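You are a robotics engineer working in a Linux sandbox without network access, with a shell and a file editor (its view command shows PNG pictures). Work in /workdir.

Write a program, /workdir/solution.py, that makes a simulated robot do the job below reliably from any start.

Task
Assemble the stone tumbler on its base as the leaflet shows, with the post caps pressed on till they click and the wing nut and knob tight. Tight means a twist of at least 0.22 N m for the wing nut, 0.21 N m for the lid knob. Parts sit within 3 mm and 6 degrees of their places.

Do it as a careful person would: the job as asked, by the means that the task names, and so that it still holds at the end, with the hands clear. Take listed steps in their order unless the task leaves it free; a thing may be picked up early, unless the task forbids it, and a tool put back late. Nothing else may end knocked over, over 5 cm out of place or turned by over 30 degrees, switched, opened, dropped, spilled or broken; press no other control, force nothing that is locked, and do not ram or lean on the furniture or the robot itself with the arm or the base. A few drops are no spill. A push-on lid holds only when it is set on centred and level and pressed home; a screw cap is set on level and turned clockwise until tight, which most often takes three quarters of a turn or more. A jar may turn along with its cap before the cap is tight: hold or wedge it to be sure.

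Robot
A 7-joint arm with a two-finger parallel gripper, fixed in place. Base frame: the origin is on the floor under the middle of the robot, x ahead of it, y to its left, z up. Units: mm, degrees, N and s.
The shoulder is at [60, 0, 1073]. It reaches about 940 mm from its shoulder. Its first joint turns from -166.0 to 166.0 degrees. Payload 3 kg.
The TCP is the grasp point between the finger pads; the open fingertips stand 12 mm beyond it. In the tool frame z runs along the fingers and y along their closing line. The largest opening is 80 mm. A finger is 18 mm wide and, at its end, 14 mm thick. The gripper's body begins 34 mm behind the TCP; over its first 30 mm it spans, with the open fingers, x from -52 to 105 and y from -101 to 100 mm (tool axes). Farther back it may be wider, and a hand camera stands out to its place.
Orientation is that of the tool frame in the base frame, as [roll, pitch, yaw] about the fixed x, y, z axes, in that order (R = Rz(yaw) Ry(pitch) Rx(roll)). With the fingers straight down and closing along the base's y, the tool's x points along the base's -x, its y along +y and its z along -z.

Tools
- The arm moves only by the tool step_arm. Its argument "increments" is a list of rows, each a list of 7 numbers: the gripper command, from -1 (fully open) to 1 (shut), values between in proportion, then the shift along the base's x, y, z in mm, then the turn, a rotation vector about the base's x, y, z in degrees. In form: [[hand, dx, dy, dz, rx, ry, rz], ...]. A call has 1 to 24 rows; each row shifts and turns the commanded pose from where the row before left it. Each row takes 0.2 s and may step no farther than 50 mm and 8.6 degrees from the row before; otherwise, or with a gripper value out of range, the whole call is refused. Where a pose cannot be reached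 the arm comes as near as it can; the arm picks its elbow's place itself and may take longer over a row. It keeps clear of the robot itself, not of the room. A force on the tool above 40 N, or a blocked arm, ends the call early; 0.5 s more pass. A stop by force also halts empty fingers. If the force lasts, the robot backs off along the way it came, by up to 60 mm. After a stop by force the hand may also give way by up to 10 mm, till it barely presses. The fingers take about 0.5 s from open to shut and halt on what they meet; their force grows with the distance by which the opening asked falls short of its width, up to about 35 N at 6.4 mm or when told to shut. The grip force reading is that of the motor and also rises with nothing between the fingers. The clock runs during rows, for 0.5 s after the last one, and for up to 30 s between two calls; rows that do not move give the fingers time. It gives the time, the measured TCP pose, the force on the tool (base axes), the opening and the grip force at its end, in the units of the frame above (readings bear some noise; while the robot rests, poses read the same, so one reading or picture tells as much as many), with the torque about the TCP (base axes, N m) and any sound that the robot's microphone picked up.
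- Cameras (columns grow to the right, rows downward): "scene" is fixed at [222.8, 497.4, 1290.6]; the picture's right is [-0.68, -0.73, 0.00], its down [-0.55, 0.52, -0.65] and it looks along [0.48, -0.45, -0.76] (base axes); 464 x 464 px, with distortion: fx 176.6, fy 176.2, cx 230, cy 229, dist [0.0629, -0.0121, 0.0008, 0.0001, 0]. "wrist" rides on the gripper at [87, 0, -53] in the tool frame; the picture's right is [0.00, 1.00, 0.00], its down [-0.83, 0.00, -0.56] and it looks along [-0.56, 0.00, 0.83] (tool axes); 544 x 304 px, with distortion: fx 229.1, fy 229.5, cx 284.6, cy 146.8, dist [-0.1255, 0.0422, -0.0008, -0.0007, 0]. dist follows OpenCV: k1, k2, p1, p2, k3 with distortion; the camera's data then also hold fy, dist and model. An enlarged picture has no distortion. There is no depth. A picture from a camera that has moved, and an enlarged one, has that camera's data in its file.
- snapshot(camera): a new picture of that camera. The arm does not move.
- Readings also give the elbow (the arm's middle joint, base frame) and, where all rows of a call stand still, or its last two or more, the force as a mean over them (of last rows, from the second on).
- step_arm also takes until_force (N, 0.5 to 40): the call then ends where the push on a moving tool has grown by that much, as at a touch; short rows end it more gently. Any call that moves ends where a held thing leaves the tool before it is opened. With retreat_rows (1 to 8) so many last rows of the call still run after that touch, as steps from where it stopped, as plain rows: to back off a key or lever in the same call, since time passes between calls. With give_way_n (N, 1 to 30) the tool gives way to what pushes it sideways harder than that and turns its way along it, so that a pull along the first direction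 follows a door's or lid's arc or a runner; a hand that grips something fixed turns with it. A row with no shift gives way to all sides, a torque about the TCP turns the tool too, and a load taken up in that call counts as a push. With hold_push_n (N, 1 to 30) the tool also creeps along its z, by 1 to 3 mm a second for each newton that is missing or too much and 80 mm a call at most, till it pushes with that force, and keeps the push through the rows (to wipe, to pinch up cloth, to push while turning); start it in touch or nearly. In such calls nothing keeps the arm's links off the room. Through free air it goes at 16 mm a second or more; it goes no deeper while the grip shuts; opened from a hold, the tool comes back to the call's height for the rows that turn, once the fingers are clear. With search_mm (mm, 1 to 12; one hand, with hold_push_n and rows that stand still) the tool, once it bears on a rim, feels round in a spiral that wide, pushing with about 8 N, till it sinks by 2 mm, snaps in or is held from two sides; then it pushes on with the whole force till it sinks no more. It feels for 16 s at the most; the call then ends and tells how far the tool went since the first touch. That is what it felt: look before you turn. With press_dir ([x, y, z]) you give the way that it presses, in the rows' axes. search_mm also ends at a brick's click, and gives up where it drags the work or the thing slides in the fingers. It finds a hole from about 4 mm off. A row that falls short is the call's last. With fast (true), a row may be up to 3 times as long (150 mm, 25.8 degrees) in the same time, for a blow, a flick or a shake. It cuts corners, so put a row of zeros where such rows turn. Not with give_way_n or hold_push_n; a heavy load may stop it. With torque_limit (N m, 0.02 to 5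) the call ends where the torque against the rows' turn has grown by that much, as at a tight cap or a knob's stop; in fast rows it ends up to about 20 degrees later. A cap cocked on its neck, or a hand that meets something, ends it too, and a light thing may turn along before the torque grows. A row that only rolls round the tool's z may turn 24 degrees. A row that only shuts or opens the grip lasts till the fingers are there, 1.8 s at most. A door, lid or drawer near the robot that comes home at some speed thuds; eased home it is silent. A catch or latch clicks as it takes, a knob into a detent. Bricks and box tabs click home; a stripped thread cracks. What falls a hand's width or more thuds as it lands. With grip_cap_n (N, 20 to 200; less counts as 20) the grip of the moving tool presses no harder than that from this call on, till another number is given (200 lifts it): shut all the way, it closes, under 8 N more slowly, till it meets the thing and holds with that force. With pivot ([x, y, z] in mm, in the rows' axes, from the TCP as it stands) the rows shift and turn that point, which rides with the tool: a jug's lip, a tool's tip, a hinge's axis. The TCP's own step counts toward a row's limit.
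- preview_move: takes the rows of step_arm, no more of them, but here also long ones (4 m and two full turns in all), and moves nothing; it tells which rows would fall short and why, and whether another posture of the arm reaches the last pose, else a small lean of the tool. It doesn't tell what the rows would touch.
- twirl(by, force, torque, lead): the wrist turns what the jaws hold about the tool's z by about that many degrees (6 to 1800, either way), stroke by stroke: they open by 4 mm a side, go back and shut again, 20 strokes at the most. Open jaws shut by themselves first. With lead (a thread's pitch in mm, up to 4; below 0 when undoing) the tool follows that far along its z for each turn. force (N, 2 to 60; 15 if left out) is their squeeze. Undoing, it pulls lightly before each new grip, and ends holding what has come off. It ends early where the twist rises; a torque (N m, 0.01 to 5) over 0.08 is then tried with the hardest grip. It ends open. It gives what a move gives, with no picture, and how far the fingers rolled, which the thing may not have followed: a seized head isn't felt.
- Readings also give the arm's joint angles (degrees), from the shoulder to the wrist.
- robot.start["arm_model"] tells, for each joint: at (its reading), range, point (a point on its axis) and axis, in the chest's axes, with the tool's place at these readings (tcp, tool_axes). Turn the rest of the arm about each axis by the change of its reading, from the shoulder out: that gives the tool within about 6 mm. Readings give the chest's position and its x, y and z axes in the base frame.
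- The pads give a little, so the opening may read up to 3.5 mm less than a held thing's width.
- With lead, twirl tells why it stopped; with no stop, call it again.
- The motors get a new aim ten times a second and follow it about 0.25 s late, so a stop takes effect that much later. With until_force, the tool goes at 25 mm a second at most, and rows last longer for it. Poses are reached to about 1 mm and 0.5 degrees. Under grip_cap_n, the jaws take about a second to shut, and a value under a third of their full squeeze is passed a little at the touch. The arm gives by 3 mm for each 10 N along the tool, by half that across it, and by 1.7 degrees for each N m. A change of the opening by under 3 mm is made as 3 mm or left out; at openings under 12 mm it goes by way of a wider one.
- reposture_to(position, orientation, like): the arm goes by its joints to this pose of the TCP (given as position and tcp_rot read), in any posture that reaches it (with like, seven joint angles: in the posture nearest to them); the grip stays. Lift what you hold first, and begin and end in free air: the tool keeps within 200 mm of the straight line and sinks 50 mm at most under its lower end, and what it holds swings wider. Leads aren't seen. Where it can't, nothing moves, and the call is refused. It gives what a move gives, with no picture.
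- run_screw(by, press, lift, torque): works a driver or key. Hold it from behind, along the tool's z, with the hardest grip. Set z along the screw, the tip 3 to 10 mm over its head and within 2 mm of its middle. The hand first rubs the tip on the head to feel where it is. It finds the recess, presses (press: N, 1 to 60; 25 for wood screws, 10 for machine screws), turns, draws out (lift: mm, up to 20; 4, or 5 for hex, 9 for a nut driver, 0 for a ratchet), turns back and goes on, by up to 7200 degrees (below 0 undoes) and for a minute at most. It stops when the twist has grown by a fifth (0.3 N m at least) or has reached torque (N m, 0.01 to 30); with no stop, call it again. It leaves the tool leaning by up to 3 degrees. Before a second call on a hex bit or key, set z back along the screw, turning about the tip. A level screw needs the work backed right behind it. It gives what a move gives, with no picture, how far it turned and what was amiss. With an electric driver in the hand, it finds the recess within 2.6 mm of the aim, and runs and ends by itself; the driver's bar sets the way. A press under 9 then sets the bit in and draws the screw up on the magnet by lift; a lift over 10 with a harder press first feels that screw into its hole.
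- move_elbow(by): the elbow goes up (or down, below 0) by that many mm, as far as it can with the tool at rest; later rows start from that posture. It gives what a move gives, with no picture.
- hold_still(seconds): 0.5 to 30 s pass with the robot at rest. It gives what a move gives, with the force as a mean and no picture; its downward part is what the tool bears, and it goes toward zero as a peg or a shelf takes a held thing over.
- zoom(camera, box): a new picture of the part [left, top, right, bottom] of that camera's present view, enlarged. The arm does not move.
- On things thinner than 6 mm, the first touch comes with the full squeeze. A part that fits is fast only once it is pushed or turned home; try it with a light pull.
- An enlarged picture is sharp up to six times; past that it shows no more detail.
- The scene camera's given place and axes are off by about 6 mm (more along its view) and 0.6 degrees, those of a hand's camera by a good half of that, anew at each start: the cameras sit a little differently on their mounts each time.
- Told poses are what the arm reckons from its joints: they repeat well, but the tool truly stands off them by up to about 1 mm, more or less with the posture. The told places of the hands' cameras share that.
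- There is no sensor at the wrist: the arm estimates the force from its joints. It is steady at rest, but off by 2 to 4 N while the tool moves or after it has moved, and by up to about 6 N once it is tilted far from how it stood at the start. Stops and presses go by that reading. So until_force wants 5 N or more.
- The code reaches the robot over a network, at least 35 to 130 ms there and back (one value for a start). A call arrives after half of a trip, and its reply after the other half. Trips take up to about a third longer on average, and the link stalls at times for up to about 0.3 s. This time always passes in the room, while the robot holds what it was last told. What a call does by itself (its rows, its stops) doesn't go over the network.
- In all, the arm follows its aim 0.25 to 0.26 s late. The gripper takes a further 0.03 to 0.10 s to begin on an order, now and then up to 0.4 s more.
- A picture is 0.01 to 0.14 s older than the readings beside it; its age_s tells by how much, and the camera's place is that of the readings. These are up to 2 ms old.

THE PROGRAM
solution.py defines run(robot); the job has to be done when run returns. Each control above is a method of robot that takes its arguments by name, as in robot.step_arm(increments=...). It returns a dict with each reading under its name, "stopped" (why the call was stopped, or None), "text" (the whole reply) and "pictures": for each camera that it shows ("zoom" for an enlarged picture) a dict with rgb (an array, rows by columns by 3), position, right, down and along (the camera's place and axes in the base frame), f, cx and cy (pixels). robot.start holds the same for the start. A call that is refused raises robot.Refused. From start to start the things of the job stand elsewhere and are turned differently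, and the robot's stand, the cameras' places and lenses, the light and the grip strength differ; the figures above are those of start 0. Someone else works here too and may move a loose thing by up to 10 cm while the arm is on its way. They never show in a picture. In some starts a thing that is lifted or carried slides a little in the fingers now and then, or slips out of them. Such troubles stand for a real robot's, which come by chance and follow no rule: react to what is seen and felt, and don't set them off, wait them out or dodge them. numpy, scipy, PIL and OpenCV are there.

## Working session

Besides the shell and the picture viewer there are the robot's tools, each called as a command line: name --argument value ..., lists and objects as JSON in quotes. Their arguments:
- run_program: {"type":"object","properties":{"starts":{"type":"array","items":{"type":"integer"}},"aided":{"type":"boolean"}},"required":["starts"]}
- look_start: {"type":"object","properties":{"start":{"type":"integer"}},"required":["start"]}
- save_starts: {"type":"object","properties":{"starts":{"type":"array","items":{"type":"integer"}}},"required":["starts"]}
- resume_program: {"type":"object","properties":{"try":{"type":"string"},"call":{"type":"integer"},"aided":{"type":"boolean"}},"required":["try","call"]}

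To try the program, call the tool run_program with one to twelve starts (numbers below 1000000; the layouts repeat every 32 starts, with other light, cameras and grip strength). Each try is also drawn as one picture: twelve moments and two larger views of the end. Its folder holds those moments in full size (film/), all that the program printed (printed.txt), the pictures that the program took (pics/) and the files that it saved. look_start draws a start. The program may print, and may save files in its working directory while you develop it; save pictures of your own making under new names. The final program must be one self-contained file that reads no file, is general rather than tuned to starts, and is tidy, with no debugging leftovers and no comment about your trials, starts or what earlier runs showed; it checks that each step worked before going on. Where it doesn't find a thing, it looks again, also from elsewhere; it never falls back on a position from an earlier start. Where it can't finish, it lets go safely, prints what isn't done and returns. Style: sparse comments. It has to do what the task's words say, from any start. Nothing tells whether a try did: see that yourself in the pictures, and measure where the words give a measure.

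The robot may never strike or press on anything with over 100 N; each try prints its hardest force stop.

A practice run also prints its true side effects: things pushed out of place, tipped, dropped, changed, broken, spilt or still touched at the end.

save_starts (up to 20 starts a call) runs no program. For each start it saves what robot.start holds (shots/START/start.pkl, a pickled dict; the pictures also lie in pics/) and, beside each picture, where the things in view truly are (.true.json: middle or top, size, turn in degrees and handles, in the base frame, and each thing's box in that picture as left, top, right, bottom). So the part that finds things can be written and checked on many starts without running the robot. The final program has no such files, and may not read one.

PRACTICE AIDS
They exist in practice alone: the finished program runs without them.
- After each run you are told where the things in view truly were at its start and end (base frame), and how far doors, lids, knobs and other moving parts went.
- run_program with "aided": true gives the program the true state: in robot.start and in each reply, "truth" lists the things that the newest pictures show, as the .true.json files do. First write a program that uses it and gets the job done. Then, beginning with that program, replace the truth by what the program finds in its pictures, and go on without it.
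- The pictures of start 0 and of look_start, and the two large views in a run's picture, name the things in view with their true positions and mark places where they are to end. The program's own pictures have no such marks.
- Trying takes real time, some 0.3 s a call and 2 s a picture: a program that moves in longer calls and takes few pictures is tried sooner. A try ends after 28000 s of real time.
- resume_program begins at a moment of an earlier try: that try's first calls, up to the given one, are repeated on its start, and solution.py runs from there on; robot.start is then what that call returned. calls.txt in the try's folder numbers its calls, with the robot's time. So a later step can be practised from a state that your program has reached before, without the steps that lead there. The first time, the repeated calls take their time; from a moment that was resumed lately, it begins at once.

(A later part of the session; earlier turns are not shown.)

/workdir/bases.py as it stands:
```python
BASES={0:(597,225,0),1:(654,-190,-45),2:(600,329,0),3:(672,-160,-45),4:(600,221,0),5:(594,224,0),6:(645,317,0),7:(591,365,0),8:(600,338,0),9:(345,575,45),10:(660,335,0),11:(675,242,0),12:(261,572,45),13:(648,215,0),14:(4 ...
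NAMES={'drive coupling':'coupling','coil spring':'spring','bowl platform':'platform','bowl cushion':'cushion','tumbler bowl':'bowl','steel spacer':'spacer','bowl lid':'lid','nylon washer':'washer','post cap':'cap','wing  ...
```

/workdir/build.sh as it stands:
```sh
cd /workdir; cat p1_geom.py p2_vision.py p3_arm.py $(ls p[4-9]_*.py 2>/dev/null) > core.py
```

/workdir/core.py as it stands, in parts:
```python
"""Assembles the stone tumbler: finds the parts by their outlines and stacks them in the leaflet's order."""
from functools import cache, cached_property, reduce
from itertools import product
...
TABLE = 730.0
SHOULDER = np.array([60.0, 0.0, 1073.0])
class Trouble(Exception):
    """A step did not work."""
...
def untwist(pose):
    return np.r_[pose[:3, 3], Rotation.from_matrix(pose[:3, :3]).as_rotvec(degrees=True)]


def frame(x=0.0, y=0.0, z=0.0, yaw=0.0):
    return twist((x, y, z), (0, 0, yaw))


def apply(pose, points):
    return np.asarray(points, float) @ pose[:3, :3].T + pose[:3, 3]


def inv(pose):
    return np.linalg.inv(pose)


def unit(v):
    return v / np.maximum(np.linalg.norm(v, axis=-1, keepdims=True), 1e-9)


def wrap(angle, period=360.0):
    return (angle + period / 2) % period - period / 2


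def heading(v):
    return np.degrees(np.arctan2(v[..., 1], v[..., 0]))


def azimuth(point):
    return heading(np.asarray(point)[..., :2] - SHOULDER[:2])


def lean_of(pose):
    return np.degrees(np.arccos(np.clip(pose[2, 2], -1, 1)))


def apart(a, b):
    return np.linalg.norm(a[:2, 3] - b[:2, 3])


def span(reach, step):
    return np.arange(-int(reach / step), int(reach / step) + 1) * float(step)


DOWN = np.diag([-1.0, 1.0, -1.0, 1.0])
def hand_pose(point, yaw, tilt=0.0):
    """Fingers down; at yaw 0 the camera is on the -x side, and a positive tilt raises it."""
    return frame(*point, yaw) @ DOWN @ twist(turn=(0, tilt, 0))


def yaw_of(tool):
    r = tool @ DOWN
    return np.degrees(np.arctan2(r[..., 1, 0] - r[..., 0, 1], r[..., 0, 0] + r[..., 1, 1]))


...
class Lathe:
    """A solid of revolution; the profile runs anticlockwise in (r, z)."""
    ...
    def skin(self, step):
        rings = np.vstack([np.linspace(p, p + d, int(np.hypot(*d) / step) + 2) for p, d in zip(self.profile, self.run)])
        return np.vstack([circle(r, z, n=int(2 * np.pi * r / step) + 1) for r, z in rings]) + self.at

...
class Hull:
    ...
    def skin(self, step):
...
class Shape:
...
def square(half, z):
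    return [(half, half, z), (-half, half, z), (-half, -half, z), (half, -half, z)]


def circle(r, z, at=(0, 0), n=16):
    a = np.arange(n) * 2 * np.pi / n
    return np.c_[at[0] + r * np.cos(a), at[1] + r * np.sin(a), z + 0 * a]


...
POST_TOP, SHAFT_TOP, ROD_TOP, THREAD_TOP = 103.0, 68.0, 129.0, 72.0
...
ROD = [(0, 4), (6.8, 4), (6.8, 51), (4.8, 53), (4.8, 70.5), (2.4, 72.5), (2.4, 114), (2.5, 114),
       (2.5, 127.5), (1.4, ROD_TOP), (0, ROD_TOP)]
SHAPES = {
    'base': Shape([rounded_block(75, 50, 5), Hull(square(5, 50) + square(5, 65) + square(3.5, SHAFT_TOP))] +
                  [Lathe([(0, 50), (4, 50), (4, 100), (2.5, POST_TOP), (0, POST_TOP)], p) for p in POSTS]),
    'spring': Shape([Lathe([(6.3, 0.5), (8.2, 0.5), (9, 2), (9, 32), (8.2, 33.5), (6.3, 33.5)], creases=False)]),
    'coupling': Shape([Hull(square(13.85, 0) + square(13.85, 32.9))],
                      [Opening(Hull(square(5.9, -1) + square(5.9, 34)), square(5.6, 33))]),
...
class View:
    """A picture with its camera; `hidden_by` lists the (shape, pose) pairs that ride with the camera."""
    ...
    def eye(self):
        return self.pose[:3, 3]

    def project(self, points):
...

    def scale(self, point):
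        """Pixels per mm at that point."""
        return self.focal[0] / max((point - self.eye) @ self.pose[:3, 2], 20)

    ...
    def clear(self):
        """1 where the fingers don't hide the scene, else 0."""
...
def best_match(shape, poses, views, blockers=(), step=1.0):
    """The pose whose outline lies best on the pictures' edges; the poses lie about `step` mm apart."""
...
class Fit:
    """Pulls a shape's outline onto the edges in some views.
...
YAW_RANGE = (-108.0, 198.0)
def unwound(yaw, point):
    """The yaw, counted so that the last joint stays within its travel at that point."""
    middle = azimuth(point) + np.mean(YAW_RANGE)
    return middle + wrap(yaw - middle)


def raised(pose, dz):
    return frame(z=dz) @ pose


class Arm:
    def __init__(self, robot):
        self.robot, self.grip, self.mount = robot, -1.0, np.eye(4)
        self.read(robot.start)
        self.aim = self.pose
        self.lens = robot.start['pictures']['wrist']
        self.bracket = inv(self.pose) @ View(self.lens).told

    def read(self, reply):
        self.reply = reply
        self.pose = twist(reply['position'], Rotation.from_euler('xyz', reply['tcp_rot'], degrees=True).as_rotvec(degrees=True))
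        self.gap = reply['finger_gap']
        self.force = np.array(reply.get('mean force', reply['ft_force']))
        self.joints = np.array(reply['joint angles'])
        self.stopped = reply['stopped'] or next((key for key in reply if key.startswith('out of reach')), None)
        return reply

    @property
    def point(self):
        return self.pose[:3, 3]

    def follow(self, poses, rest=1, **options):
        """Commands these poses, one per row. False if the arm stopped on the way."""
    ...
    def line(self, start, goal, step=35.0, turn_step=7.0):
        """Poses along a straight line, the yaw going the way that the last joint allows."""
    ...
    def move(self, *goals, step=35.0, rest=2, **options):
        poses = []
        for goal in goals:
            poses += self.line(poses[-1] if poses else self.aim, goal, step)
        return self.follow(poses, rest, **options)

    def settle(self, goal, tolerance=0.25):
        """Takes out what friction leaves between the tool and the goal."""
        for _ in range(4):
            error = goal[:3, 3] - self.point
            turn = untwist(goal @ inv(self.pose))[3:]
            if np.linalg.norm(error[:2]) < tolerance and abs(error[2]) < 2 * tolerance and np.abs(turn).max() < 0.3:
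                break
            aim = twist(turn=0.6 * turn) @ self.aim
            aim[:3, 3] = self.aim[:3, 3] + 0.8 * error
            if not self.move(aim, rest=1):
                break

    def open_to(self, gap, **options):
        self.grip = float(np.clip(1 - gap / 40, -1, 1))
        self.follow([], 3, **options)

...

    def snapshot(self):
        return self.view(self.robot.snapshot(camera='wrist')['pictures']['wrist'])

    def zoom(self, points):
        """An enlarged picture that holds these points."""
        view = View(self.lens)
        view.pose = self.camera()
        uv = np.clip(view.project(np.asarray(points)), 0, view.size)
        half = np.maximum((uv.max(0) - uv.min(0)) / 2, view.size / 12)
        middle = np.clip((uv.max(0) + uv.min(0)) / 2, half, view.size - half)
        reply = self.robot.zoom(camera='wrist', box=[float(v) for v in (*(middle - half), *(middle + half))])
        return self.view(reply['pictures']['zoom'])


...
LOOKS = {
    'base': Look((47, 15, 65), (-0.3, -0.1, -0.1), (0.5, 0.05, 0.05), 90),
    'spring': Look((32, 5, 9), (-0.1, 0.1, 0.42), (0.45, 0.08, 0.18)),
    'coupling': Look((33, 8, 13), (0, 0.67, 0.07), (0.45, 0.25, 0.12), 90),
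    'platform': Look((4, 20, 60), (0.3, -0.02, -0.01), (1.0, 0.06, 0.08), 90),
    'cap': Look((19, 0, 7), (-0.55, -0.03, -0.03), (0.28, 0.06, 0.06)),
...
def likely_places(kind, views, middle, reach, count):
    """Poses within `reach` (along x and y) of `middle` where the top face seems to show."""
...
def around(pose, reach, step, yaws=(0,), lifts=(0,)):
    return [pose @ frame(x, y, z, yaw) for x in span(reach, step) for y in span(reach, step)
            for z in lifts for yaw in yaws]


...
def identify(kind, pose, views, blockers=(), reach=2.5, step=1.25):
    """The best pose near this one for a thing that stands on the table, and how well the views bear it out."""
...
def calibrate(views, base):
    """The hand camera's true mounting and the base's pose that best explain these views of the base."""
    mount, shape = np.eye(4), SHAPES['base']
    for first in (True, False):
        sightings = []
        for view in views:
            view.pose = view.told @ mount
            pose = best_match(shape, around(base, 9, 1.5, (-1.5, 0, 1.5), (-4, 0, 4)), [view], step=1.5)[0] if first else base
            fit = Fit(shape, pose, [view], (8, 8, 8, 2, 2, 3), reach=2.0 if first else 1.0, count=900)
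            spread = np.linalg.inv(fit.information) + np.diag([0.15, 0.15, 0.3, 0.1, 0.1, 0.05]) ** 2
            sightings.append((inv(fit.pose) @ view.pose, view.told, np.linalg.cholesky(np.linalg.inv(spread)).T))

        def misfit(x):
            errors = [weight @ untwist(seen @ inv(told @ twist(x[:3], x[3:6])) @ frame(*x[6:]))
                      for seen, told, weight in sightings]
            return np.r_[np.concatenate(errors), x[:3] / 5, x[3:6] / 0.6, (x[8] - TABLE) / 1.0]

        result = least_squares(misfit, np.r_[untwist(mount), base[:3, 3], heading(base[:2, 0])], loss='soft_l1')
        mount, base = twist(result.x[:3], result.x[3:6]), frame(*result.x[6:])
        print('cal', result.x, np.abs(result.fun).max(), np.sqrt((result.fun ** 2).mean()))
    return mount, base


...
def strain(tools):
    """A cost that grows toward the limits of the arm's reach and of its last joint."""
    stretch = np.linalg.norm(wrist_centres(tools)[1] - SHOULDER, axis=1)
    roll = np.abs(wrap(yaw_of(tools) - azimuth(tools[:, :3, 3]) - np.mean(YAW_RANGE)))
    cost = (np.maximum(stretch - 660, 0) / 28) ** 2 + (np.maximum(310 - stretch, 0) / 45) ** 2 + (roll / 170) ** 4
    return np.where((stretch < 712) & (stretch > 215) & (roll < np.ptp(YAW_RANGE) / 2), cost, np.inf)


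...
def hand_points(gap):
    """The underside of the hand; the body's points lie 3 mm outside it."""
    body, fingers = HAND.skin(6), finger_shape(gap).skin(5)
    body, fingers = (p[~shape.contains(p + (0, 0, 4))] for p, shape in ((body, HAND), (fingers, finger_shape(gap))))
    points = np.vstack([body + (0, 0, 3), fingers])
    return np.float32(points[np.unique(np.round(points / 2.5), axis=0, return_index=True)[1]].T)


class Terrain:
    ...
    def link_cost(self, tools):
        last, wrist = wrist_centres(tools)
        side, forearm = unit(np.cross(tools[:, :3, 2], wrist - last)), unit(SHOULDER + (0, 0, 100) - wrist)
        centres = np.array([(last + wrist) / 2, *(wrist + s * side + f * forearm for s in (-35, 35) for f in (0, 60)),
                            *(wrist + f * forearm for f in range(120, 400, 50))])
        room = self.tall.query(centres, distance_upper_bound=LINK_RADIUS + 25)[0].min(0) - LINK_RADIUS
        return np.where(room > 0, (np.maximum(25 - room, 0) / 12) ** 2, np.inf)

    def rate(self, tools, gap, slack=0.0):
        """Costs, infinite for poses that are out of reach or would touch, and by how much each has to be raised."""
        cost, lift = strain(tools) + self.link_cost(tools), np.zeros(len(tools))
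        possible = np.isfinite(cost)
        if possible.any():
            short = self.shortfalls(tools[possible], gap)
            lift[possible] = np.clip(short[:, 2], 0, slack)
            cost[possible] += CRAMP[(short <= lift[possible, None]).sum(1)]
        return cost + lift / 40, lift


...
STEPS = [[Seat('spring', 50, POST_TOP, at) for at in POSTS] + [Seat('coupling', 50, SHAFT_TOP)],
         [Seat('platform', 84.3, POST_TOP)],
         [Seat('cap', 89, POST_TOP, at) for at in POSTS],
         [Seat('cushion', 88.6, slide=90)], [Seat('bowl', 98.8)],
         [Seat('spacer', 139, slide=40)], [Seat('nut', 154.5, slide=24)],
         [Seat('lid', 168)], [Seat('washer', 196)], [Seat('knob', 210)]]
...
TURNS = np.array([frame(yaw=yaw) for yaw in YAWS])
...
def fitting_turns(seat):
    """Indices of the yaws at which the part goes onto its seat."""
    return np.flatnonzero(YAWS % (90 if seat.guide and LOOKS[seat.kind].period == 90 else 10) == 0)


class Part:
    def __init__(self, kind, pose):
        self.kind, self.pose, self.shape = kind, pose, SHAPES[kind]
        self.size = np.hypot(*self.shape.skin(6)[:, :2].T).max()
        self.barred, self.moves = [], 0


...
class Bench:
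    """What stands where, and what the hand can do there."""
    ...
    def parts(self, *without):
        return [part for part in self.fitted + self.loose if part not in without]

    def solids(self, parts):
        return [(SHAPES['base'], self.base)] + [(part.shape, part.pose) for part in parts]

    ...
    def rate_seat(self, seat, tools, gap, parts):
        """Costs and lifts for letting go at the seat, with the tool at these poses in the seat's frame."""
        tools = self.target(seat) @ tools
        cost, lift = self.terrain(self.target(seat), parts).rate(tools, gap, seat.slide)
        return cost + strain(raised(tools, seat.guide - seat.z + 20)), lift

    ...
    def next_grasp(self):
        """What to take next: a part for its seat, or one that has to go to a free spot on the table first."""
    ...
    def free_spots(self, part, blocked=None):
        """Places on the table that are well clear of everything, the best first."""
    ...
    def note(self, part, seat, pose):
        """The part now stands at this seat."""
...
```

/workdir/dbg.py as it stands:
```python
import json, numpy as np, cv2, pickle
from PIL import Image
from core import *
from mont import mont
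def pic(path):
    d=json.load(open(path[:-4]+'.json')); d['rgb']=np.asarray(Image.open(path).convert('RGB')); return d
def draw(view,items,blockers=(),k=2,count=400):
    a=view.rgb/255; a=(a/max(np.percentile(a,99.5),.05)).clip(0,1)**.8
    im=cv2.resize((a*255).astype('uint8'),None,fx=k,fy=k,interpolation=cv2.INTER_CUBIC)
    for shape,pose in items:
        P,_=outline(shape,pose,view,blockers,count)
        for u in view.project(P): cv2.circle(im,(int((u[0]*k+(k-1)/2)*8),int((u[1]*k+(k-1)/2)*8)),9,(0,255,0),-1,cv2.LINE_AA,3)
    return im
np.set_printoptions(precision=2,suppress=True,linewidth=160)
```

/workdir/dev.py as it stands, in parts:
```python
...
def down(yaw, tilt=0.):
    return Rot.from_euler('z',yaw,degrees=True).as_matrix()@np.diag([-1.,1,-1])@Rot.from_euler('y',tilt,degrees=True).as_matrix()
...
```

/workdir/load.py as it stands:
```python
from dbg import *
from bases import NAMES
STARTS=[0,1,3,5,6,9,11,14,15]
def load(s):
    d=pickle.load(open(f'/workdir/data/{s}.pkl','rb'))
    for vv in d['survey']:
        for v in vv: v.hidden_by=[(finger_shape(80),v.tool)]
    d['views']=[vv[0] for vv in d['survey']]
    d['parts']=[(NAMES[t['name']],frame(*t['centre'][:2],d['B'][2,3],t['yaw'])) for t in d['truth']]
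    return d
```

```bash
cd /workdir && cat t10.py; tail -30 runs/019_start0/printed.txt | cut -c1-220; tail -12 runs/024_start0/printed.txt | cut -c1-400
```

```text
from load import *
import time,sys
RAD=dict(spring=9.5,coupling=19,platform=85,cap=9,cushion=27,bowl=74,spacer=14,nut=21,lid=75,washer=12,knob=16)
def layout(seed,Bs):
    r=np.random.default_rng(seed); B=Bs[seed%len(Bs)]; parts=[]
    while True:
      parts=[]; ok=True
      for k in['bowl','lid','platform','cushion','coupling','nut','knob','spacer','washer']+['spring']*4+['cap']*4:
        for _ in range(500):
            lo,hi={'bowl':((20,130),(118,335)),'lid':((-150,180),(-75,370)),'platform':((25,-300),(105,-165))}.get(k,((-235+RAD[k],-355+RAD[k]),(185,200)))
            p=r.uniform(lo,hi); P=B@frame(*p,0,r.uniform(0,360)); rr=np.linalg.norm(P[:2,3]-SHOULDER[:2])
            db=min(np.linalg.norm(np.maximum(np.abs(p)-75,0)),np.linalg.norm(np.maximum(np.abs(p)-(13,98),0)))-RAD[k]
            dc=np.linalg.norm(np.vstack([np.linspace(a,b,20) for a,b in zip(CABLE,CABLE[1:])])[:,:2]-p,axis=1).min()-RAD[k]
            if db>(-3 if k=='bowl' else 13) and dc>8 and 275<rr<(890 if RAD[k]>50 else 830) and all(apart(P,q)>RAD[k]+RAD[kk]+(14 if 'bowl' in(k,kk) else 20) for kk,q in parts): parts.append((k,P)); break
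        else: ok=False
      if ok: return B,parts
def sim(B,parts,tag):
    b=Bench(B); b.loose=[Part(k,p) for k,p in parts]; out=[]; t=time.time()
    d=lambda p:f"{p.kind}{apply(inv(B),p.pose[:3,3])[:2].round()}r{np.linalg.norm(p.pose[:2,3]-SHOULDER[:2]):.0f}"
    try:
        for n in range(30):
            if not b.steps: break
            g=b.next_grasp(); p=g.part
            if not g.seat.guide: out.append(f'MOVE {d(p)} c{g.cost:.0f}->{np.round(g.seat.at)}')
            elif g.cost>8: out.append(f'{d(p)} c{g.cost:.0f} t{lean_of(g.tool@DOWN):.0f}')
            b.note(p,g.seat,b.target(g.seat))
        else: out.append('LOOP')
    except Trouble as e: out.append(f'FAIL {e} '+' '.join(d(p) for p in b.loose if p.kind in [s.kind for s in b.steps[0]]))
    if len(sys.argv)<2 or any(w in ' '.join(out) for w in('FAIL','LOOP','bowl','platform','lid')): print(tag,f'{time.time()-t:.0f}s','; '.join(out),flush=True)
if __name__=='__main__':
  D=[load(s) for s in STARTS]
  if len(sys.argv)<2:
    for s,d in zip(STARTS,D):
        ps=d['parts']+([('knob',d['B']@frame(-90,-345))] if len(d['parts'])<17 else []); sim(d['B'],ps,s)
  else:
    for seed in range(int(sys.argv[1]),int(sys.argv[2])): sim(*layout(seed,[d['B'] for d in D]),seed)
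lid at [448.21 453.42 730.    -0.     0.     0.  ] 0.71
 down t=989.6 p=[448.  453.7 753.6] F=[-0.03  0.93  1.2 ] M=[-0.09, 0.04, -0.15] gap=56.4 gf=0.0  
 shut t=991.0 p=[448.  453.6 753.6] F=[-0.26  0.82  1.11] M=[-0.09, 0.2, -0.12] gap=35.4 gf=34.6  
 up t=992.9 p=[448.2 453.1 778. ] F=[ 0.09  0.28 -0.68] M=[0.01, 0.01, -0.04] gap=35.4 gf=34.7  
  in hand change [-1.02 -0.73  1.06 -0.1   0.33  0.17] 0.83
 t=995.1 p=[447.6 453.2 877.7] F=[-0.37 -0.34  0.63] M=[-0.01, -0.1, -0.06] gap=35.4 gf=34.2  
  in hand change [-1.07 -0.72  1.   -0.08  0.39  0.17] 0.81
 t=997.5 p=[448.5 453.6 763. ] F=[-0.14 -0.37  0.01] M=[0.07, 0.04, 0.01] gap=35.4 gf=34.6  
 t=999.5 p=[448.5 454.  753.6] F=[-0.7  0.7  0.5] M=[-0.11, 0.07, -0.06] gap=35.4 gf=34.9 stopped in row 7: the force on the tool changed by as much as was aske {'stopped in row 7': "the force on the tool changed by as m
 open t=1000.9 p=[448.5 454.  753.6] F=[-0.62  0.5   0.67] M=[-0.1, 0.11, -0.05] gap=50.4 gf=0.1  
lid at [448.88 453.53 730.    -0.     0.     0.  ] 0.74
 down t=1009.2 p=[448.8 453.8 752.7] F=[-0.1 -0.4  0.9] M=[0.09, -0.03, -0.03] gap=56.4 gf=0.0  
 shut t=1010.6 p=[448.8 453.7 753.2] F=[ 0.16 -0.29  0.65] M=[0.08, 0.05, -0.08] gap=35.4 gf=35.1  
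 up t=1012.5 p=[448.9 453.6 778.2] F=[-0.3  -0.26  0.32] M=[0.2, -0.21, -0.02] gap=35.4 gf=35.2  
  in hand change [-0.93 -0.79  1.11 -0.05  0.27  0.15] 0.82
 t=1014.7 p=[448.8 454.  878.1] F=[ 0.47 -0.55 -0.1 ] M=[0.14, 0.09, -0.21] gap=35.4 gf=34.9  
  in hand change [-0.98 -0.81  1.06 -0.07  0.36  0.16] 0.8
 t=1017.1 p=[448.9 453.9 762.9] F=[-0.27  0.2  -0.77] M=[0.09, -0.11, -0.03] gap=35.4 gf=35.1  
 t=1019.2 p=[449.2 454.2 752.7] F=[ 0.  -1.4  1.9] M=[0.0, -0.1, -0.06] gap=35.4 gf=35.1 stopped in row 8: the force on the tool changed by as much as was aske {'stopped in row 8': "the force on the tool changed by as mu
 open t=1020.5 p=[449.2 454.2 752.7] F=[ 0.25 -0.11  1.24] M=[-0.17, 0.02, -0.07] gap=50.4 gf=0.1  
lid at [449.67 453.82 730.    -0.     0.     0.  ] 0.76
 down t=1030.8 p=[449.9 454.  753.5] F=[ 0.9 -0.4  1. ] M=[0.08, 0.26, -0.02] gap=56.4 gf=0.1  
 shut t=1032.2 p=[449.8 454.  753.5] F=[ 0.8  -0.69  1.42] M=[0.04, 0.18, 0.11] gap=35.4 gf=35.2  
 up t=1034.1 p=[449.4 454.7 778.7] F=[ 0.93  0.15 -0.48] M=[0.07, 0.08, -0.21] gap=35.4 gf=34.9  
  in hand change [-0.75 -1.08  1.29 -0.05  0.28  0.12] 0.83
 t=1036.3 p=[449.5 454.5 878.4] F=[-0.97 -0.13 -0.52] M=[0.05, -0.03, 0.02] gap=35.4 gf=34.7  
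  in hand change [-0.84 -1.1   1.23 -0.05  0.39  0.14] 0.81
 t=1038.7 p=[449.7 454.5 763.4] F=[ 0.43  0.   -0.02] M=[-0.1, 0.06, -0.09] gap=35.4 gf=35.3  
 t=1040.8 p=[450.6 454.6 753.7] F=[-0.1 -1.1 -0.2] M=[0.09, 0.04, 0.01] gap=35.4 gf=35.2 stopped in row 8: the force on the tool changed by as much as was aske {'stopped in row 8': "the force on the tool changed by as mu
 open t=1042.0 p=[450.7 454.6 753.7] F=[-0.43 -1.39  0.55] M=[0.09, 0.04, 0.02] gap=50.4 gf=0.0  
21.1  t=1179.3 p=[596.4 223.8 949. ] F=[-3.03  2.21  0.62] M=[-0.04, -0.05, 0.59] gap=30.6 gf=35.0  
16.8 [(945.0, -168.0)] t=1180.6 p=[596.5 224.1 949. ] F=[-2.83  2.59  1.27] M=[-0.12, 0.01, 0.39] gap=31.0 gf=34.8  
12.8  t=1182.0 p=[596.5 224.  949.1] F=[-0.02  2.55  0.86] M=[0.06, 0.06, 0.29] gap=31.1 gf=34.9  
8.2 [(945.0, -168.0)] t=1183.4 p=[596.8 224.1 949.2] F=[-0.79  3.06 -0.19] M=[0.0, 0.19, 0.02] gap=31.0 gf=34.9  
4.4  t=1184.8 p=[596.7 224.3 949.1] F=[-2.6   2.44  0.74] M=[0.14, 0.0, -0.02] gap=30.8 gf=35.1  
0.2 [(945.0, -168.0)] t=1186.1 p=[596.6 224.1 949.2] F=[-1.63  3.29  0.72] M=[-0.03, 0.11, -0.03] gap=30.4 gf=35.3  
-3.2  t=1187.5 p=[596.9 224.1 949.2] F=[-0.8   3.46  1.1 ] M=[-0.02, 0.08, 0.2] gap=30.2 gf=35.3  
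-6.9 [(945.0, -169.0)] t=1188.9 p=[596.4 224.3 949.2] F=[-1.73  4.85  0.18] M=[-0.15, 0.12, 0.45] gap=30.4 gf=35.3  
-11.0  t=1190.3 p=[596.9 224.2 949.3] F=[-1.46  4.27  0.35] M=[-0.11, 0.1, 0.29] gap=30.7 gf=34.8  
-15.3 [(945.0, -169.0)] t=1191.6 p=[597.1 224.2 949.2] F=[-0.51  3.53  0.56] M=[0.52, 0.05, 0.23] gap=31.0 gf=34.9  
-19.1  t=1193.0 p=[597.3 224.1 949.2] F=[-0.19  3.88  1.63] M=[0.2, 0.05, 0.4] gap=31.1 gf=35.3  
-23.6 [(945.0, -169.0)] t=1194.4 p=[597.6 224.1 949.3] F=[0.22 4.46 0.43] M=[0.05, 0.16, 0.29] gap=31.0 gf=35.0  
```

```bash
cd /workdir && cat > t12.py <<'E'
from dbg import *
from bases import BASES
import time
for s in range(16):
    st=pickle.load(open(f'shots/{s}/start.pkl','rb')); v=View(st['pictures']['scene']); t=time.time()
    c=likely_places('base',[v],frame(450,100,TABLE),(450,700),4); B=frame(*BASES[s][:2],730,BASES[s][2])
    print(s,np.round(st['position']),st['tcp_rot'],[(round(apart(p,B)),round(wrap(heading(p[:2,0])-BASES[s][2],90)),round(float(x),2)) for p,x in c],round(time.time()-t,1), apply(B,(-412,223,0))[:2].round())
E
sh build.sh; python3 t12.py
```

```text
0 [ 403. -124. 1038.] [180.0, -0.1, -180.0] [(4, 0, 0.22), (81, 15, 0.03), (84, -9, 0.03), (89, 37, 0.03)] 1.0 [185. 448.]
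1 [ 423.  223. 1023.] [-180.0, 0.0, -180.0] [(2, -1, 0.15), (84, -8, 0.06), (85, 21, 0.03), (85, 10, 0.03)] 1.0 [520. 259.]
2 [ 440.  206. 1047.] [180.0, 0.0, -180.0] [(1, 0, 0.25), (85, -16, 0.06), (84, 37, 0.05), (87, 18, 0.04)] 1.3 [188. 552.]
3 [ 395.  162. 1032.] [-180.0, 0.0, 180.0] [(1, 3, 0.13), (83, -23, 0.05), (469, 3, 0.04), (86, 44, 0.03)] 0.9 [538. 289.]
4 [ 383.  -98. 1101.] [179.9, 0.0, -179.9] [(1, 0, 0.32), (84, 4, 0.07), (82, 33, 0.04), (84, 4, 0.04)] 0.8 [188. 444.]
5 [ 453.   33. 1060.] [180.0, 0.0, -180.0] [(1, -1, 0.11), (327, -1, 0.11), (363, 0, 0.07), (520, 7, 0.05)] 0.9 [182. 447.]
6 [ 103.  398. 1095.] [-180.0, 0.0, 180.0] [(2, 0, 0.3), (84, 11, 0.06), (90, 11, 0.05), (85, -24, 0.04)] 0.8 [233. 540.]
7 [ 379.  144. 1082.] [-179.9, 0.1, 180.0] [(12, -1, 0.21), (75, 0, 0.07), (588, 11, 0.05), (85, 11, 0.05)] 0.8 [179. 588.]
8 [ 386.   97. 1104.] [-180.0, 0.0, 180.0] [(1, 0, 0.28), (83, 4, 0.05), (87, 4, 0.05), (537, -1, 0.03)] 1.2 [188. 561.]
9 [ 417.  331. 1057.] [180.0, 0.0, -179.9] [(2, -1, 0.28), (83, 18, 0.07), (86, -1, 0.05), (329, -4, 0.04)] 1.1 [-104.  441.]
10 [ 493.  186. 1076.] [-180.0, -0.1, 179.9] [(1, 0, 0.37), (84, -9, 0.08), (621, 0, 0.07), (83, 7, 0.06)] 0.8 [248. 558.]
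11 [ 397.   57. 1090.] [180.0, 0.0, 180.0] [(1, -1, 0.06), (83, 4, 0.03), (86, 37, 0.02), (697, 41, 0.02)] 0.8 [263. 465.]
12 [ 229.  439. 1026.] [179.9, 0.0, -179.9] [(2, -1, 0.41), (86, -8, 0.07), (84, -4, 0.05), (85, 14, 0.04)] 0.8 [-188.  438.]
13 [ 454. -158. 1065.] [-179.9, 0.1, -180.0] [(1, -5, 0.04), (83, 4, 0.02), (772, 44, 0.02)] 0.8 [236. 438.]
14 [ 368.  236. 1114.] [179.9, 0.1, 180.0] [(1, 0, 0.36), (86, 11, 0.07), (84, 4, 0.06), (592, -1, 0.05)] 1.0 [ 83. 549.]
15 [ 500. -120. 1029.] [-179.9, 0.1, -179.9] [(1, 0, 0.16), (561, 0, 0.06), (85, 7, 0.05), (487, 0, 0.04)] 1.1 [293. 339.]
```

```bash
cd /workdir && python3 - <<'E'
import re
s=open('p3_arm.py').read()
s=s.replace("""        self.robot, self.grip, self.mount = robot, -1.0, np.eye(4)
""","""        self.robot, self.grip, self.mount, self.heard = robot, -1.0, np.eye(4), ''
""")
s=s.replace("""        self.stopped = reply['stopped'] or next((key for key in reply if key.startswith('out of reach')), None)
        return reply
""","""        self.heard += str(reply.get('heard', ''))
        self.stopped = reply['stopped'] or next((key for key in reply if key.startswith('out of reach')), None)
""")
s=s.replace("""    def settle(self""","""    def go(self, *goals, **options):
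        if not self.move(*goals, **options):
            raise Trouble(f'the arm stopped on its way: {self.stopped}')

    def use(self, control, **options):
        \"\"\"Calls a control that moves the arm by itself.\"\"\"
        self.read(getattr(self.robot, control)(**options))
        self.aim = self.pose

    def settle(self""")
s=s.replace("""    def snapshot(self):
        return self.view(self.robot.snapshot(camera='wrist')['pictures']['wrist'])
""","""    def snapshot(self):
        return self.view(self.robot.snapshot(camera='wrist')['pictures']['wrist'])
""")
s=s.replace("""        uv = np.clip(view.project(np.asarray(points)), 0, view.size)
        half = np.maximum((uv.max(0) - uv.min(0)) / 2, view.size / 12)
        middle = np.clip((uv.max(0) + uv.min(0)) / 2, half, view.size - half)
        reply = self.robot.zoom(camera='wrist', box=[float(v) for v in (*(middle - half), *(middle + half))])
        return self.view(reply['pictures']['zoom'])
""","""        return self.view(self.robot.zoom(camera='wrist', box=view.box(points))['pictures']['zoom'])
""")
open('p3_arm.py','w').write(s)
s=open('p2_vision.py').read()
s=s.replace("""    def scale(self, point):""","""    def box(self, points):
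        uv = np.clip(self.project(np.asarray(points)), 0, self.size)
        half = np.maximum((uv.max(0) - uv.min(0)) / 2, self.size / 12)
        middle = np.clip((uv.max(0) + uv.min(0)) / 2, half, self.size - half)
        return [float(v) for v in (*(middle - half), *(middle + half))]

    def scale(self, point):""")
open('p2_vision.py','w').write(s)
s=open('p4_find.py').read()
s=s.replace("x[:3] / 5, x[3:6] / 0.6, (x[8] - TABLE) / 1.0]","x[:3] / 8, x[3:6] / 0.6, (x[8] - TABLE) / 0.7]")
s=s.replace("np.sqrt((result.fun ** 2).mean()))\n","np.sqrt((result.fun ** 2).mean()))  #DBG\n")
open('p4_find.py','w').write(s)
s=open('p5_plan.py').read()
s=s.replace("cost, lift = strain(tools) + self.link_cost(tools), np.zeros(len(tools))","cost, lift = np.maximum(strain(tools), strain(raised(tools, 120))) + self.link_cost(tools), np.zeros(len(tools))")
s=s.replace("""        self.size = np.hypot(*self.shape.skin(6)[:, :2].T).max()
        self.barred, self.moves = [], 0
""","""        self.size, self.height = np.hypot(*self.shape.skin(6)[:, :2].T).max(), self.shape.skin(6)[:, 2].max()
        self.barred, self.moves = [], 0

    def bounds(self, pose, margin):
        return apply(pose, np.vstack([circle(self.size + margin, z) for z in (-margin / 2, self.height + margin / 2)]))
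""")
open('p5_plan.py','w').write(s)
E
cat > p6_job.py <<'E'


# ---------------------------------------------------------------- the job

STATIONS = [(90, v, 180) for v in (270, 90, -90, -270)] + [(-120, v, 0) for v in (-270, -90, 90, 250)]
ROD_SHAPE = Shape([Lathe(ROD)])
WING_GRIP = hand_pose((22.5, 0, 18), 0, 12)
NUT_SEAT, KNOB_SEAT = 149.0, 206.0
NUT_TORQUE, KNOB_TORQUE = 0.52, 0.35


class Load(NamedTuple):
    """A part in the fingers: its pose in the tool's frame, and the opening that lets it go."""
    part: Part
    pose: np.ndarray
    opening: float


class Job:
    def __init__(self, robot):
        self.robot, self.arm = robot, Arm(robot)
        self.bench = self.load = None
        self.mirages, self.tight = [], set()

    # ------------------------------------------------------------ getting about

    def clearance(self, *tools):
        """The height from which the hand and its load pass over everything."""
        points = hand_points(80).T
        if self.load:
            points = np.vstack([points, apply(self.load.pose, self.load.part.shape.skin(6))])
        ceiling = self.bench.ceiling(self.load and self.load.part)
        return ceiling + 18 - min((points @ tool[2, :3]).min() for tool in tools)

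    def hub(self):
        az = azimuth(self.bench.base[:3, 3]) - 10
        return hand_pose(apply(frame(*SHOULDER[:2], 0, az), (500, 0, TABLE + 320)), az + 45)

    def travel(self, goal, rest=2):
        """Up, across above everything, and down."""
        arm = self.arm
        z = self.clearance(arm.pose, goal)
        up, over = (raised(pose, max(z - pose[2, 3], 0)) for pose in (arm.pose, goal))
        routes = [[up, over]]
        if apart(up, over) > 50:
            middle = arm.line(up, over, 10)
            middle = middle[len(middle) // 2]
            routes.append([up, frame(*(self.hub() - middle)[:2, 3]) @ middle, over])
        costs = [strain(np.array(sum((arm.line(a, b)[:-1] for a, b in zip(r, r[1:])), [up]))).clip(0, 30).mean() + len(r)
                 for r in routes]
        arm.go(*routes[np.argmin(costs)], goal, rest=rest)

    def straighten(self):
        """Brings a drifted elbow back over the shoulder."""
        if abs(self.arm.joints[2]) > 20:
            hub = self.hub()
            az = float(azimuth(hub[:3, 3]))
            self.travel(hub)
            log('straighten', self.arm.joints)  #DBG
            with suppress(self.robot.Refused):
                self.arm.use('reposture_to', position=hub[:3, 3].tolist(), orientation=[180, 0, float(wrap(az + 225))],
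                             like=[az, 0, 0, 130, 0, 50, -45])

    # ------------------------------------------------------------ looking about

    def guess_base(self, picture):
        """Where the scene camera may be showing the base, the likeliest place first."""
        scene, guesses = View(picture), []
        for pose, score in likely_places('base', [scene], frame(450, 100, TABLE), (450, 700), 3):
            box = scene.box(apply(pose, np.vstack([circle(150, 0), circle(130, 100)])))
            view = View(self.robot.zoom(camera='scene', box=box)['pictures']['zoom'])
            pose, match = best_match(SHAPES['base'], around(pose, 45, 3, span(9, 3)), [view], step=3)
            log('guess', untwist(pose), score, match)  #DBG
            guesses.append((match, pose))
        return [pose for match, pose in sorted(guesses, key=lambda guess: -guess[0]) if match > 0.27]

    def swing(self, az, tilt=0.0):
        """Turns about the shoulder with the hand drawn in."""
        arm = self.arm
        reach = min(np.linalg.norm(arm.point[:2] - SHOULDER[:2]), 400)
        start, yaw = azimuth(arm.point), yaw_of(arm.pose)
        arm.go(*[hand_pose(apply(frame(*SHOULDER[:2], 0, start + s * (az - start)), (reach, 0, TABLE + 310)),
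                           yaw + s * wrap(az - yaw), s * tilt) for s in np.linspace(0, 1, 6)], rest=4)

    def find_base(self):
        arm, shape = self.arm, SHAPES['base']
        guesses = self.guess_base(self.robot.start['pictures']['scene'])
        for az in (0, -30, 15, None):
            for pose in guesses:
                toward = azimuth(pose[:3, 3])
                self.swing(toward)
                arm.go(hand_pose(pose[:3, 3] + (0, 0, 280), toward, 15), rest=4)
                view = arm.snapshot()
                pose, match = best_match(shape, around(pose, 45, 3, span(9, 3)), [view], step=3)
                log('wrist', untwist(pose), match)  #DBG
                if match > 0.2:
                    pose = Fit(shape, pose, [view], (5, 5, 0, 0, 0, 3), reach=3).pose
                    return frame(*pose[:3, 3], toward - 22 + wrap(heading(pose[:2, 0]) - toward + 22, 90))
            if az is not None:
                self.swing(az)
                guesses = self.guess_base(self.robot.snapshot(camera='scene')['pictures']['scene'])
                guesses += [pose for pose, _ in likely_places('base', [arm.snapshot()], frame(*SHOULDER[:2], TABLE, az)
                                                              @ frame(600), (250, 350), 1)]
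        raise Trouble('the base is nowhere to be seen')

    def measure_base(self):
        """Finds the base, and with it how the hand camera really sits."""
        arm, base, views = self.arm, self.find_base(), []
        for yaw, z, tilt in ((0, 280, 15), (-90, 175, 0), (0, 175, 0), (90, 175, 0), (180, 175, 0), (180, 280, 15)):
            arm.go(hand_pose(base[:3, 3] + (0, 0, z), azimuth(base[:3, 3]) + yaw, tilt), rest=4)
            views.append(arm.zoom(apply(base, square(85, 0) + square(85, 50) + square(60, 108))))
        arm.mount, base = calibrate(views, base)
        self.bench = Bench(base)

    def survey(self, shift):
        """Pictures of the table round the base, from above."""
        arm, base, views = self.arm, self.bench.base, []
        for u, v, turn in STATIONS:
            spot = apply(base, (u + shift[0], v + shift[1], 0))
            tool = hand_pose((0, 0, 0), azimuth(spot) + turn + np.clip(wrap(heading(base[:2, 0]) - azimuth(spot)), -60, 15), 25)
            camera = arm.camera(tool)
            tool[:3, 3] = spot - 330 * camera[:3, 2] - camera[:3, 3]
            out = tool[:2, 3] - SHOULDER[:2]
            tool[:2, 3] = SHOULDER[:2] + unit(out) * np.clip(np.linalg.norm(out), 340, 790 if turn else 680)
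            tool[2, 3] = max(tool[2, 3], self.clearance(tool))
            self.travel(tool, rest=4)
            views.append(arm.snapshot())
        return views

    def take_stock(self, shift=0):
        """Finds the parts that are still to be fitted."""
        bench, views = self.bench, []
        wanted = Counter(seat.kind for step in bench.steps for seat in step)
        blockers = bench.solids(bench.fitted)
        known, bench.loose = bench.loose, bench.loose + [Part('platform', bench.base)] * ('platform' in wanted)
        for k in (shift, shift + 1):
            self.straighten()
            views += self.survey(apply(frame(yaw=140 * k), (35 * bool(k), 0, 0)))
            sightings, found = [], []
            for kind, count in wanted.items():
                for pose, _ in likely_places(kind, views, bench.base @ frame(-50), (270, 480), count + 4):
                    pose, score, colour = identify(kind, pose, views, blockers)
                    if not any(kind == k and apart(pose, place) < 6 for k, place in self.mirages):
                        sightings.append((score * colour ** 0.5, Part(kind, pose)))
            for rating, part in sorted(sightings, key=lambda sighting: -sighting[0]):
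                if (rating > 0.27 and sum(other.kind == part.kind for other in found) < wanted[part.kind]
                        and np.abs((inv(bench.base) @ part.pose)[:2, 3]).max() > 76
                        and all(apart(part.pose, other.pose) > 0.65 * (part.size + other.size) for other in found)):
                    found.append(part)
                    log('found', part.kind, untwist(part.pose)[[0, 1, 5]], rating)  #DBG
            if len(found) == sum(wanted.values()):
                break
        bench.loose = [next((old for old in known if old.kind == part.kind and apart(old.pose, part.pose) < 3), part)
                       for part in found]

    # ------------------------------------------------------------ taking a part

    def confirm(self, part):
        """Measures the part from close by."""
        view, blockers = self.arm.zoom(part.bounds(part.pose, 14)), self.bench.solids(self.bench.parts(part))
        pose = identify(part.kind, part.pose, [view], blockers, 6, 1.0)[0]
        pose, score, colour = identify(part.kind, pose, [view], blockers, 1.0, 0.5)
        fit = Fit(part.shape, pose, [view], (2, 2, 0, 0, 0, 3 * bool(LOOKS[part.kind].period)), blockers=blockers, reach=0.8)
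        log('confirm', part.kind, untwist(inv(part.pose) @ fit.pose)[[0, 1, 5]], score, colour, fit.quality)  #DBG
        keep('table', part.kind, fit.pose, view, blockers)  #DBG
        if score < 0.2:
            self.mirages.append((part.kind, part.pose))
            raise Trouble(f'the {part.kind} is not where it was seen')
        part.pose = fit.pose

    def sight_load(self):
        """Where the held part seems to be in the tool's frame."""
        part, held, _ = self.load
        view = self.arm.zoom(part.bounds(self.arm.pose @ held, 6))
        fit = Fit(part.shape, view.tool @ held, [view], (1.5, 0.5, 1.5, 1, 3, 2), about=view.tool, reach=1.0)
        log('  held', untwist(inv(view.tool) @ fit.pose @ inv(held)), fit.quality)  #DBG
        keep('held', part.kind, view.tool @ held, view, [])  #DBG
        return inv(view.tool) @ fit.pose

    def take(self, grasp):
        arm, part, hold = self.arm, grasp.part, grasp.hold
        arm.grip = 1 - hold.opening / 40
        self.travel(raised(part.pose @ grasp.tool, 45 + 0.6 * part.size), rest=4)
        self.confirm(part)
        tool = part.pose @ grasp.tool
        arm.go(raised(tool, 30), rest=0)
        if not arm.move(tool, step=4, until_force=7):
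            part.barred.append(tool)
            raise Trouble(f'something is in the way of the fingers at the {part.kind}')
        arm.settle(tool, 0.3)
        held = inv(arm.pose) @ part.pose
        held[1, 3] = inv(grasp.tool)[1, 3]
        arm.open_to(0)
        log('  gap', arm.gap, arm.force)  #DBG
        if not max(hold.width - (10 if part.kind == 'cushion' else 3.5), 2.5) < arm.gap < hold.width + 2.2:
            arm.open_to(hold.opening)
            self.mirages.append((part.kind, part.pose))
            raise Trouble(f'the fingers did not find the {part.kind}')
        self.load = Load(part, held, hold.opening)
        self.sight_load()

    # ------------------------------------------------------------ setting it down

    def lower(self, goal, step):
        """Goes down to the goal, feeling for a touch; returns how far short it stopped."""
        arm = self.arm
        for _ in range(3):
            calm = arm.force
            if arm.move(frame(*(arm.aim - arm.pose)[:2, 3]) @ goal, step=step, until_force=6):
                break
            if arm.gap < 2.5:
                raise Trouble(f'the {self.load.part.kind} slipped out of the fingers')
            log('  touch', arm.point[2] - goal[2, 3], arm.force - calm)  #DBG
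            break
        return arm.point[2] - goal[2, 3]

    def put(self, seat):
        arm, bench = self.arm, self.bench
        part, held, opening = self.load
        turns = TURNS[fitting_turns(seat)]
        cost, lifts = bench.rate_seat(seat, turns @ inv(held), opening, bench.parts(part))
        i = np.argmin(cost + np.abs(wrap(yaw_of(bench.target(seat) @ turns @ inv(held)) - yaw_of(arm.pose))) / 400)
        if np.isinf(cost[i]):
            raise Trouble(f'there is no room to set the {part.kind} down')
        target, entry = bench.target(seat) @ turns[i], max(seat.guide - seat.z, 0)
        tool = target @ inv(held)
        self.travel(raised(tool, entry + 22), rest=4)
        self.sight_load()
        arm.go(raised(tool, entry + 3), step=8)
        arm.settle(raised(tool, entry + 3))
        short = self.lower(raised(tool, max(entry - 8, lifts[i])), 1.5)
        if short < 1.5 and entry - 8 > lifts[i] + 4:
            short = self.lower(raised(tool, lifts[i] + 4), 4)
        if short < 1.5 and not lifts[i]:
            self.lower(raised(tool, -3), 1.2)
        log('  put', seat, 'lift', lifts[i], 'at', untwist(inv(target) @ arm.pose @ held), arm.force)  #DBG
        if arm.point[2] > tool[2, 3] + lifts[i] + 5:
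            raise Trouble(f'the {part.kind} does not go onto its place')
        if seat.guide and part.kind == 'cap':
            self.press_home()
        if seat.guide and part.kind == 'knob':
            self.tighten_knob()
        arm.open_to(opening)
        self.load = None
        bench.note(part, seat, target)
        if seat.guide:
            self.inspect(part, seat)

    def press_home(self):
        arm = self.arm
        calm = arm.force[2]
        while 'snap' not in arm.heard and arm.force[2] - calm < 30 and arm.aim[2, 3] > arm.point[2] - 22:
            if not arm.follow([raised(arm.aim, -1.5)], 2):
                break
            log('  press', arm.point[2], arm.force, arm.heard)  #DBG
        arm.move(raised(arm.aim, arm.point[2] - arm.aim[2, 3]), step=3)
        if 'snap' not in arm.heard:
            raise Trouble('a cap does not click')

    def inspect(self, part, seat):
        arm, bench = self.arm, self.bench
        on_rod = seat.guide > POST_TOP or part.kind == 'platform'
        top = max(seat.guide, seat.z + part.height, STEPS[-1][0].guide * ('platform' not in [p.kind for p in bench.loose]))
        top += bench.base[2, 3] + 28
        first = unwound(yaw_of(arm.pose), part.pose[:3, 3])
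        second = first + (90 if first < azimuth(part.pose[:3, 3]) + np.mean(YAW_RANGE) else -90)
        views = []
        points = apply(part.pose, np.vstack([circle(min(part.size, 25) + 8, z) for z in (0, min(part.height, 45) + 5)]))
        if on_rod:
            points = np.vstack([points, apply(bench.rod, circle(8, STEPS[-1][0].guide + 6))])
        for yaw in (first, second) if on_rod else (first,):
            self.travel(hand_pose((*part.pose[:2, 3], top), yaw), rest=4)
            views.append(arm.zoom(points))
        blockers = bench.solids(bench.parts(part))
        pose, score = best_match(part.shape, around(part.pose, 2, 1, lifts=span(6, 1)), views, blockers)
        fit = Fit(part.shape, pose, views, (1.5, 1.5, 2, 1, 1, 3 * bool(LOOKS[part.kind].period)), blockers=blockers, reach=1)
        log('  seated', untwist(inv(part.pose) @ fit.pose), score, fit.quality)  #DBG
        for view in views: keep('seat', part.kind, fit.pose, view, blockers)  #DBG
        if on_rod and part.kind != 'knob':
            self.measure_rod(views)

    def measure_rod(self, views):
        bench = self.bench
        blockers = bench.solids([part for part in bench.fitted if part.kind != 'platform'])
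        rod = bench.rod @ frame(z=STEPS[1][0].z)
        pose = best_match(ROD_SHAPE, around(rod, 3, 0.5), views, blockers, 0.5)[0]
        fit = Fit(ROD_SHAPE, pose, views, (1.5, 1.5, 1, 0.3, 0.3, 0), about=pose @ frame(z=ROD_TOP), blockers=blockers, reach=0.6)
        shift = apply(inv(bench.base) @ fit.pose, (0, 0, ROD_TOP))
        log('  rod', shift, fit.quality, lean_of(fit.pose))  #DBG
        if fit.quality > 0.3 and np.hypot(*shift[:2]) < 4:
            bench.rod = bench.base @ frame(*shift[:2])

    # ------------------------------------------------------------ tightening

    def sight_nut(self, nut, turn):
        blockers = self.bench.solids(self.bench.parts(nut))
        view = self.arm.zoom(nut.bounds(nut.pose, 8))
        poses = [nut.pose @ frame(0, 0, z, yaw) for z in span(4, 1) for yaw in span(turn, 2.5)]
        pose, score = best_match(nut.shape, poses, [view], blockers)
        for _ in range(2):
            pose = best_match(nut.shape, around(pose, 0, 1, span(10, 2), span(2, 0.5)), [view], blockers, 0.7)[0]
        fit = Fit(nut.shape, pose, [view], (0, 0, 2, 0, 0, 4), blockers=blockers, reach=0.8)
        log('  nut', fit.pose[2, 3] - self.bench.base[2, 3], heading(fit.pose[:2, 0]), score, fit.quality)  #DBG
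        keep('nut', 'nut', fit.pose, view, blockers)  #DBG
        nut.pose = fit.pose

    def twist_on(self, centre):
        return np.cross(self.arm.point - centre, self.arm.force)[2] / 1000

    def tighten_nut(self, nut):
        """Takes one wing between the fingers and leads it round the rod, half a turn at a time."""
        arm, bench = self.arm, self.bench
        nut.pose = frame(*(bench.rod - nut.pose)[:2, 3]) @ nut.pose
        end = azimuth(nut.pose[:3, 3]) + YAW_RANGE[0] + 12
        for stroke in range(24):
            wing = lambda yaw, dz=0: frame(*nut.pose[:3, 3] + (0, 0, dz), yaw) @ WING_GRIP
            yaw = end + 100 + (heading(nut.pose[:2, 0]) - end - 100) % 180
            arm.grip = 0.5
            if stroke:
                arm.go(raised(arm.pose, 28), step=8, rest=0)
                here = unwound(yaw_of(arm.pose), arm.point)
                arm.follow([wing(a, 28) for a in np.linspace(here, yaw, int(abs(yaw - here) / 7) + 2)], 4)
            else:
                self.travel(wing(yaw, 28), rest=4)
            self.sight_nut(nut, 25)
            yaw += wrap(heading(nut.pose[:2, 0]) - yaw, 180)
            arm.go(wing(yaw, 20))
            if not arm.move(wing(yaw), step=3, until_force=6):
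                log('  fork blocked', arm.point, arm.force)  #DBG
                continue
            arm.open_to(11)
            if not arm.follow([wing(a) for a in np.arange(yaw - 5, end, -5)], until_force=6):
                for a in np.arange(unwound(yaw_of(arm.pose), arm.point) - 4, end - 8, -4):
                    arm.follow([wing(a)], 3)
                    log('  creep', a, self.twist_on(nut.pose[:3, 3]), arm.force)  #DBG
                    if self.twist_on(nut.pose[:3, 3]) > NUT_TORQUE or arm.stopped:
                        break
            tight = self.twist_on(nut.pose[:3, 3]) > NUT_TORQUE
            yaw = heading(arm.point - nut.pose[:3, 3])
            nut.pose = frame(*nut.pose[:3, 3], yaw + 10)
            arm.move(wing(yaw + 6), step=3)
            arm.open_to(20)
            if tight:
                self.tight.add('nut')
                return
        raise Trouble('the wing nut does not get tight')

    def tighten_knob(self):
        arm = self.arm
        for _ in range(5):
            arm.use('twirl', by=1800, force=15, torque=KNOB_TORQUE, lead=1)
            log('  twirl', arm.reply['text'])  #DBG
            if 'torque asked' in str(arm.stopped):
                self.tight.add('knob')
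                return
        raise Trouble('the knob does not get tight')

    # ------------------------------------------------------------ the whole

    def let_go(self):
        """Frees the hand after a setback."""
        arm = self.arm
        if self.load and arm.gap > 2.5:
            with suppress(Trouble):
                self.put(next(self.bench.free_spots(self.load.part)))
        if self.load:
            arm.open_to(self.load.opening)
            self.load = None
        arm.move(raised(arm.pose, max(self.clearance(arm.pose) - arm.point[2], 0)))

    def assemble(self):
        bench, lost = self.bench, True
        for setbacks in range(12):
            try:
                if lost:
                    self.take_stock(setbacks)
                while bench.steps:
                    nut = next((part for part in bench.fitted if part.kind == 'nut'), None)
                    self.straighten()
                    if nut and 'nut' not in self.tight:
                        self.tighten_nut(nut)
                        continue
                    grasp = bench.next_grasp()
                    log('GRASP', grasp.part.kind, grasp.cost, 'tilt', lean_of(grasp.tool @ DOWN), grasp.seat, self.arm.reply['t'])  #DBG
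                    self.take(grasp)
                    self.arm.heard = ''
                    self.put(grasp.seat)
                return
            except Trouble as trouble:
                print(f'Setback: {trouble}.')
                self.let_go()
        raise Trouble('too many setbacks')


def run(robot):
    job = Job(robot)
    try:
        job.measure_base()
        job.assemble()
        print('The tumbler is assembled.')
    except Trouble as trouble:
        left = [seat.kind for step in (job.bench.steps if job.bench else STEPS) for seat in step]
        print(f'Not finished: {trouble}. Still to be fitted: {", ".join(left)}.')
    if job.bench:
        with suppress(Trouble):
            job.travel(job.hub())
E
sed -i 's/^from functools import cache, cached_property, reduce/from collections import Counter\nfrom contextlib import suppress\nfrom functools import cache, cached_property, reduce/' p1_geom.py
cat > build.sh <<'E'
cd /workdir; cat p1_geom.py p2_vision.py p3_arm.py $(ls p[4-9]_*.py 2>/dev/null) > core.py
grep -v '#DBG' core.py > final.py
echo 'log = keep = lambda *a: None' >> core.py
E
cat > devrun.py <<'E'
import core, pickle, time, copy, traceback
from dbg import *
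KEPT=[]; LAST={}
def fmt(x):
    if isinstance(x,(float,np.floating)): return f'{x:.2f}'
    if isinstance(x,core.Seat): return f'{x.kind}@{np.round(x.at)}'+('' if x.guide else ' TABLE')
    return str(x)
F=[None]
def log(*a): F[0].write(' '.join(map(fmt,a))+'\n'); F[0].flush()
KIND={id(s):k for k,s in SHAPES.items()}
def keep(tag,kind,pose,view,blockers):
    v=copy.copy(view); v.__dict__.pop('tones',None); v.__dict__.pop('clear',None); v.hidden_by=[]
    KEPT.append(dict(tag=tag,kind=kind,pose=pose,view=v,gap=LAST['gap'],blockers=[(KIND.get(id(s)),p) for s,p in blockers],truth=LAST.get('truth')))
    log('   #',len(KEPT)-1,[(t['centre'],t.get('tilt')) for t in LAST.get('truth') or [] if NAMES.get(t['name'])==kind and np.hypot(*(t['centre'][:2]-pose[:2,3]))<20] or '')
    cv2.imwrite(f'd{len(KEPT)-1:03d}_{tag}_{kind}.jpg',draw(view,[(SHAPES[kind],pose)],blockers)[...,::-1])
from bases import NAMES
class Spy:
    def __init__(s,r): s._r=r; s.start=r.start; s.Refused=r.Refused; s.n=0
    def __getattr__(s,k):
        def f(**kw):
            r=getattr(s._r,k)(**kw); s.n+=1
            if 'finger_gap' in r: LAST['gap']=r['finger_gap']
            if r.get('pictures'): LAST['truth']=r.get('truth')
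            if r.get('stopped') and 'as was asked' not in r['stopped'] or r.get('heard') or any(x.startswith('out of reach') for x in r): log('   !',s.n,k,r.get('stopped'),r.get('heard',''),r.get('position'),[x for x in r if x.startswith('out of')])
            return r
        return f
def run(robot,main=None):
    F[0]=open('log.txt','w'); core.log=log; core.keep=keep; KEPT.clear(); t=time.time()
    core.print=lambda *a:(log('PRINT',*a),print(*a) if not str(a[0]).startswith('cal') else 0)
    try: (main or core.run)(Spy(robot))
    except Exception: log(traceback.format_exc()); print(traceback.format_exc()[-600:])
    finally: pickle.dump(KEPT,open('kept.pkl','wb')); print('real',round(time.time()-t))
E
cat > solution.py <<'E'
import sys; sys.path.insert(0,'/workdir')
from devrun import run
E
sh build.sh; python3 -c "import core, devrun"
```

```text
(no output)
```

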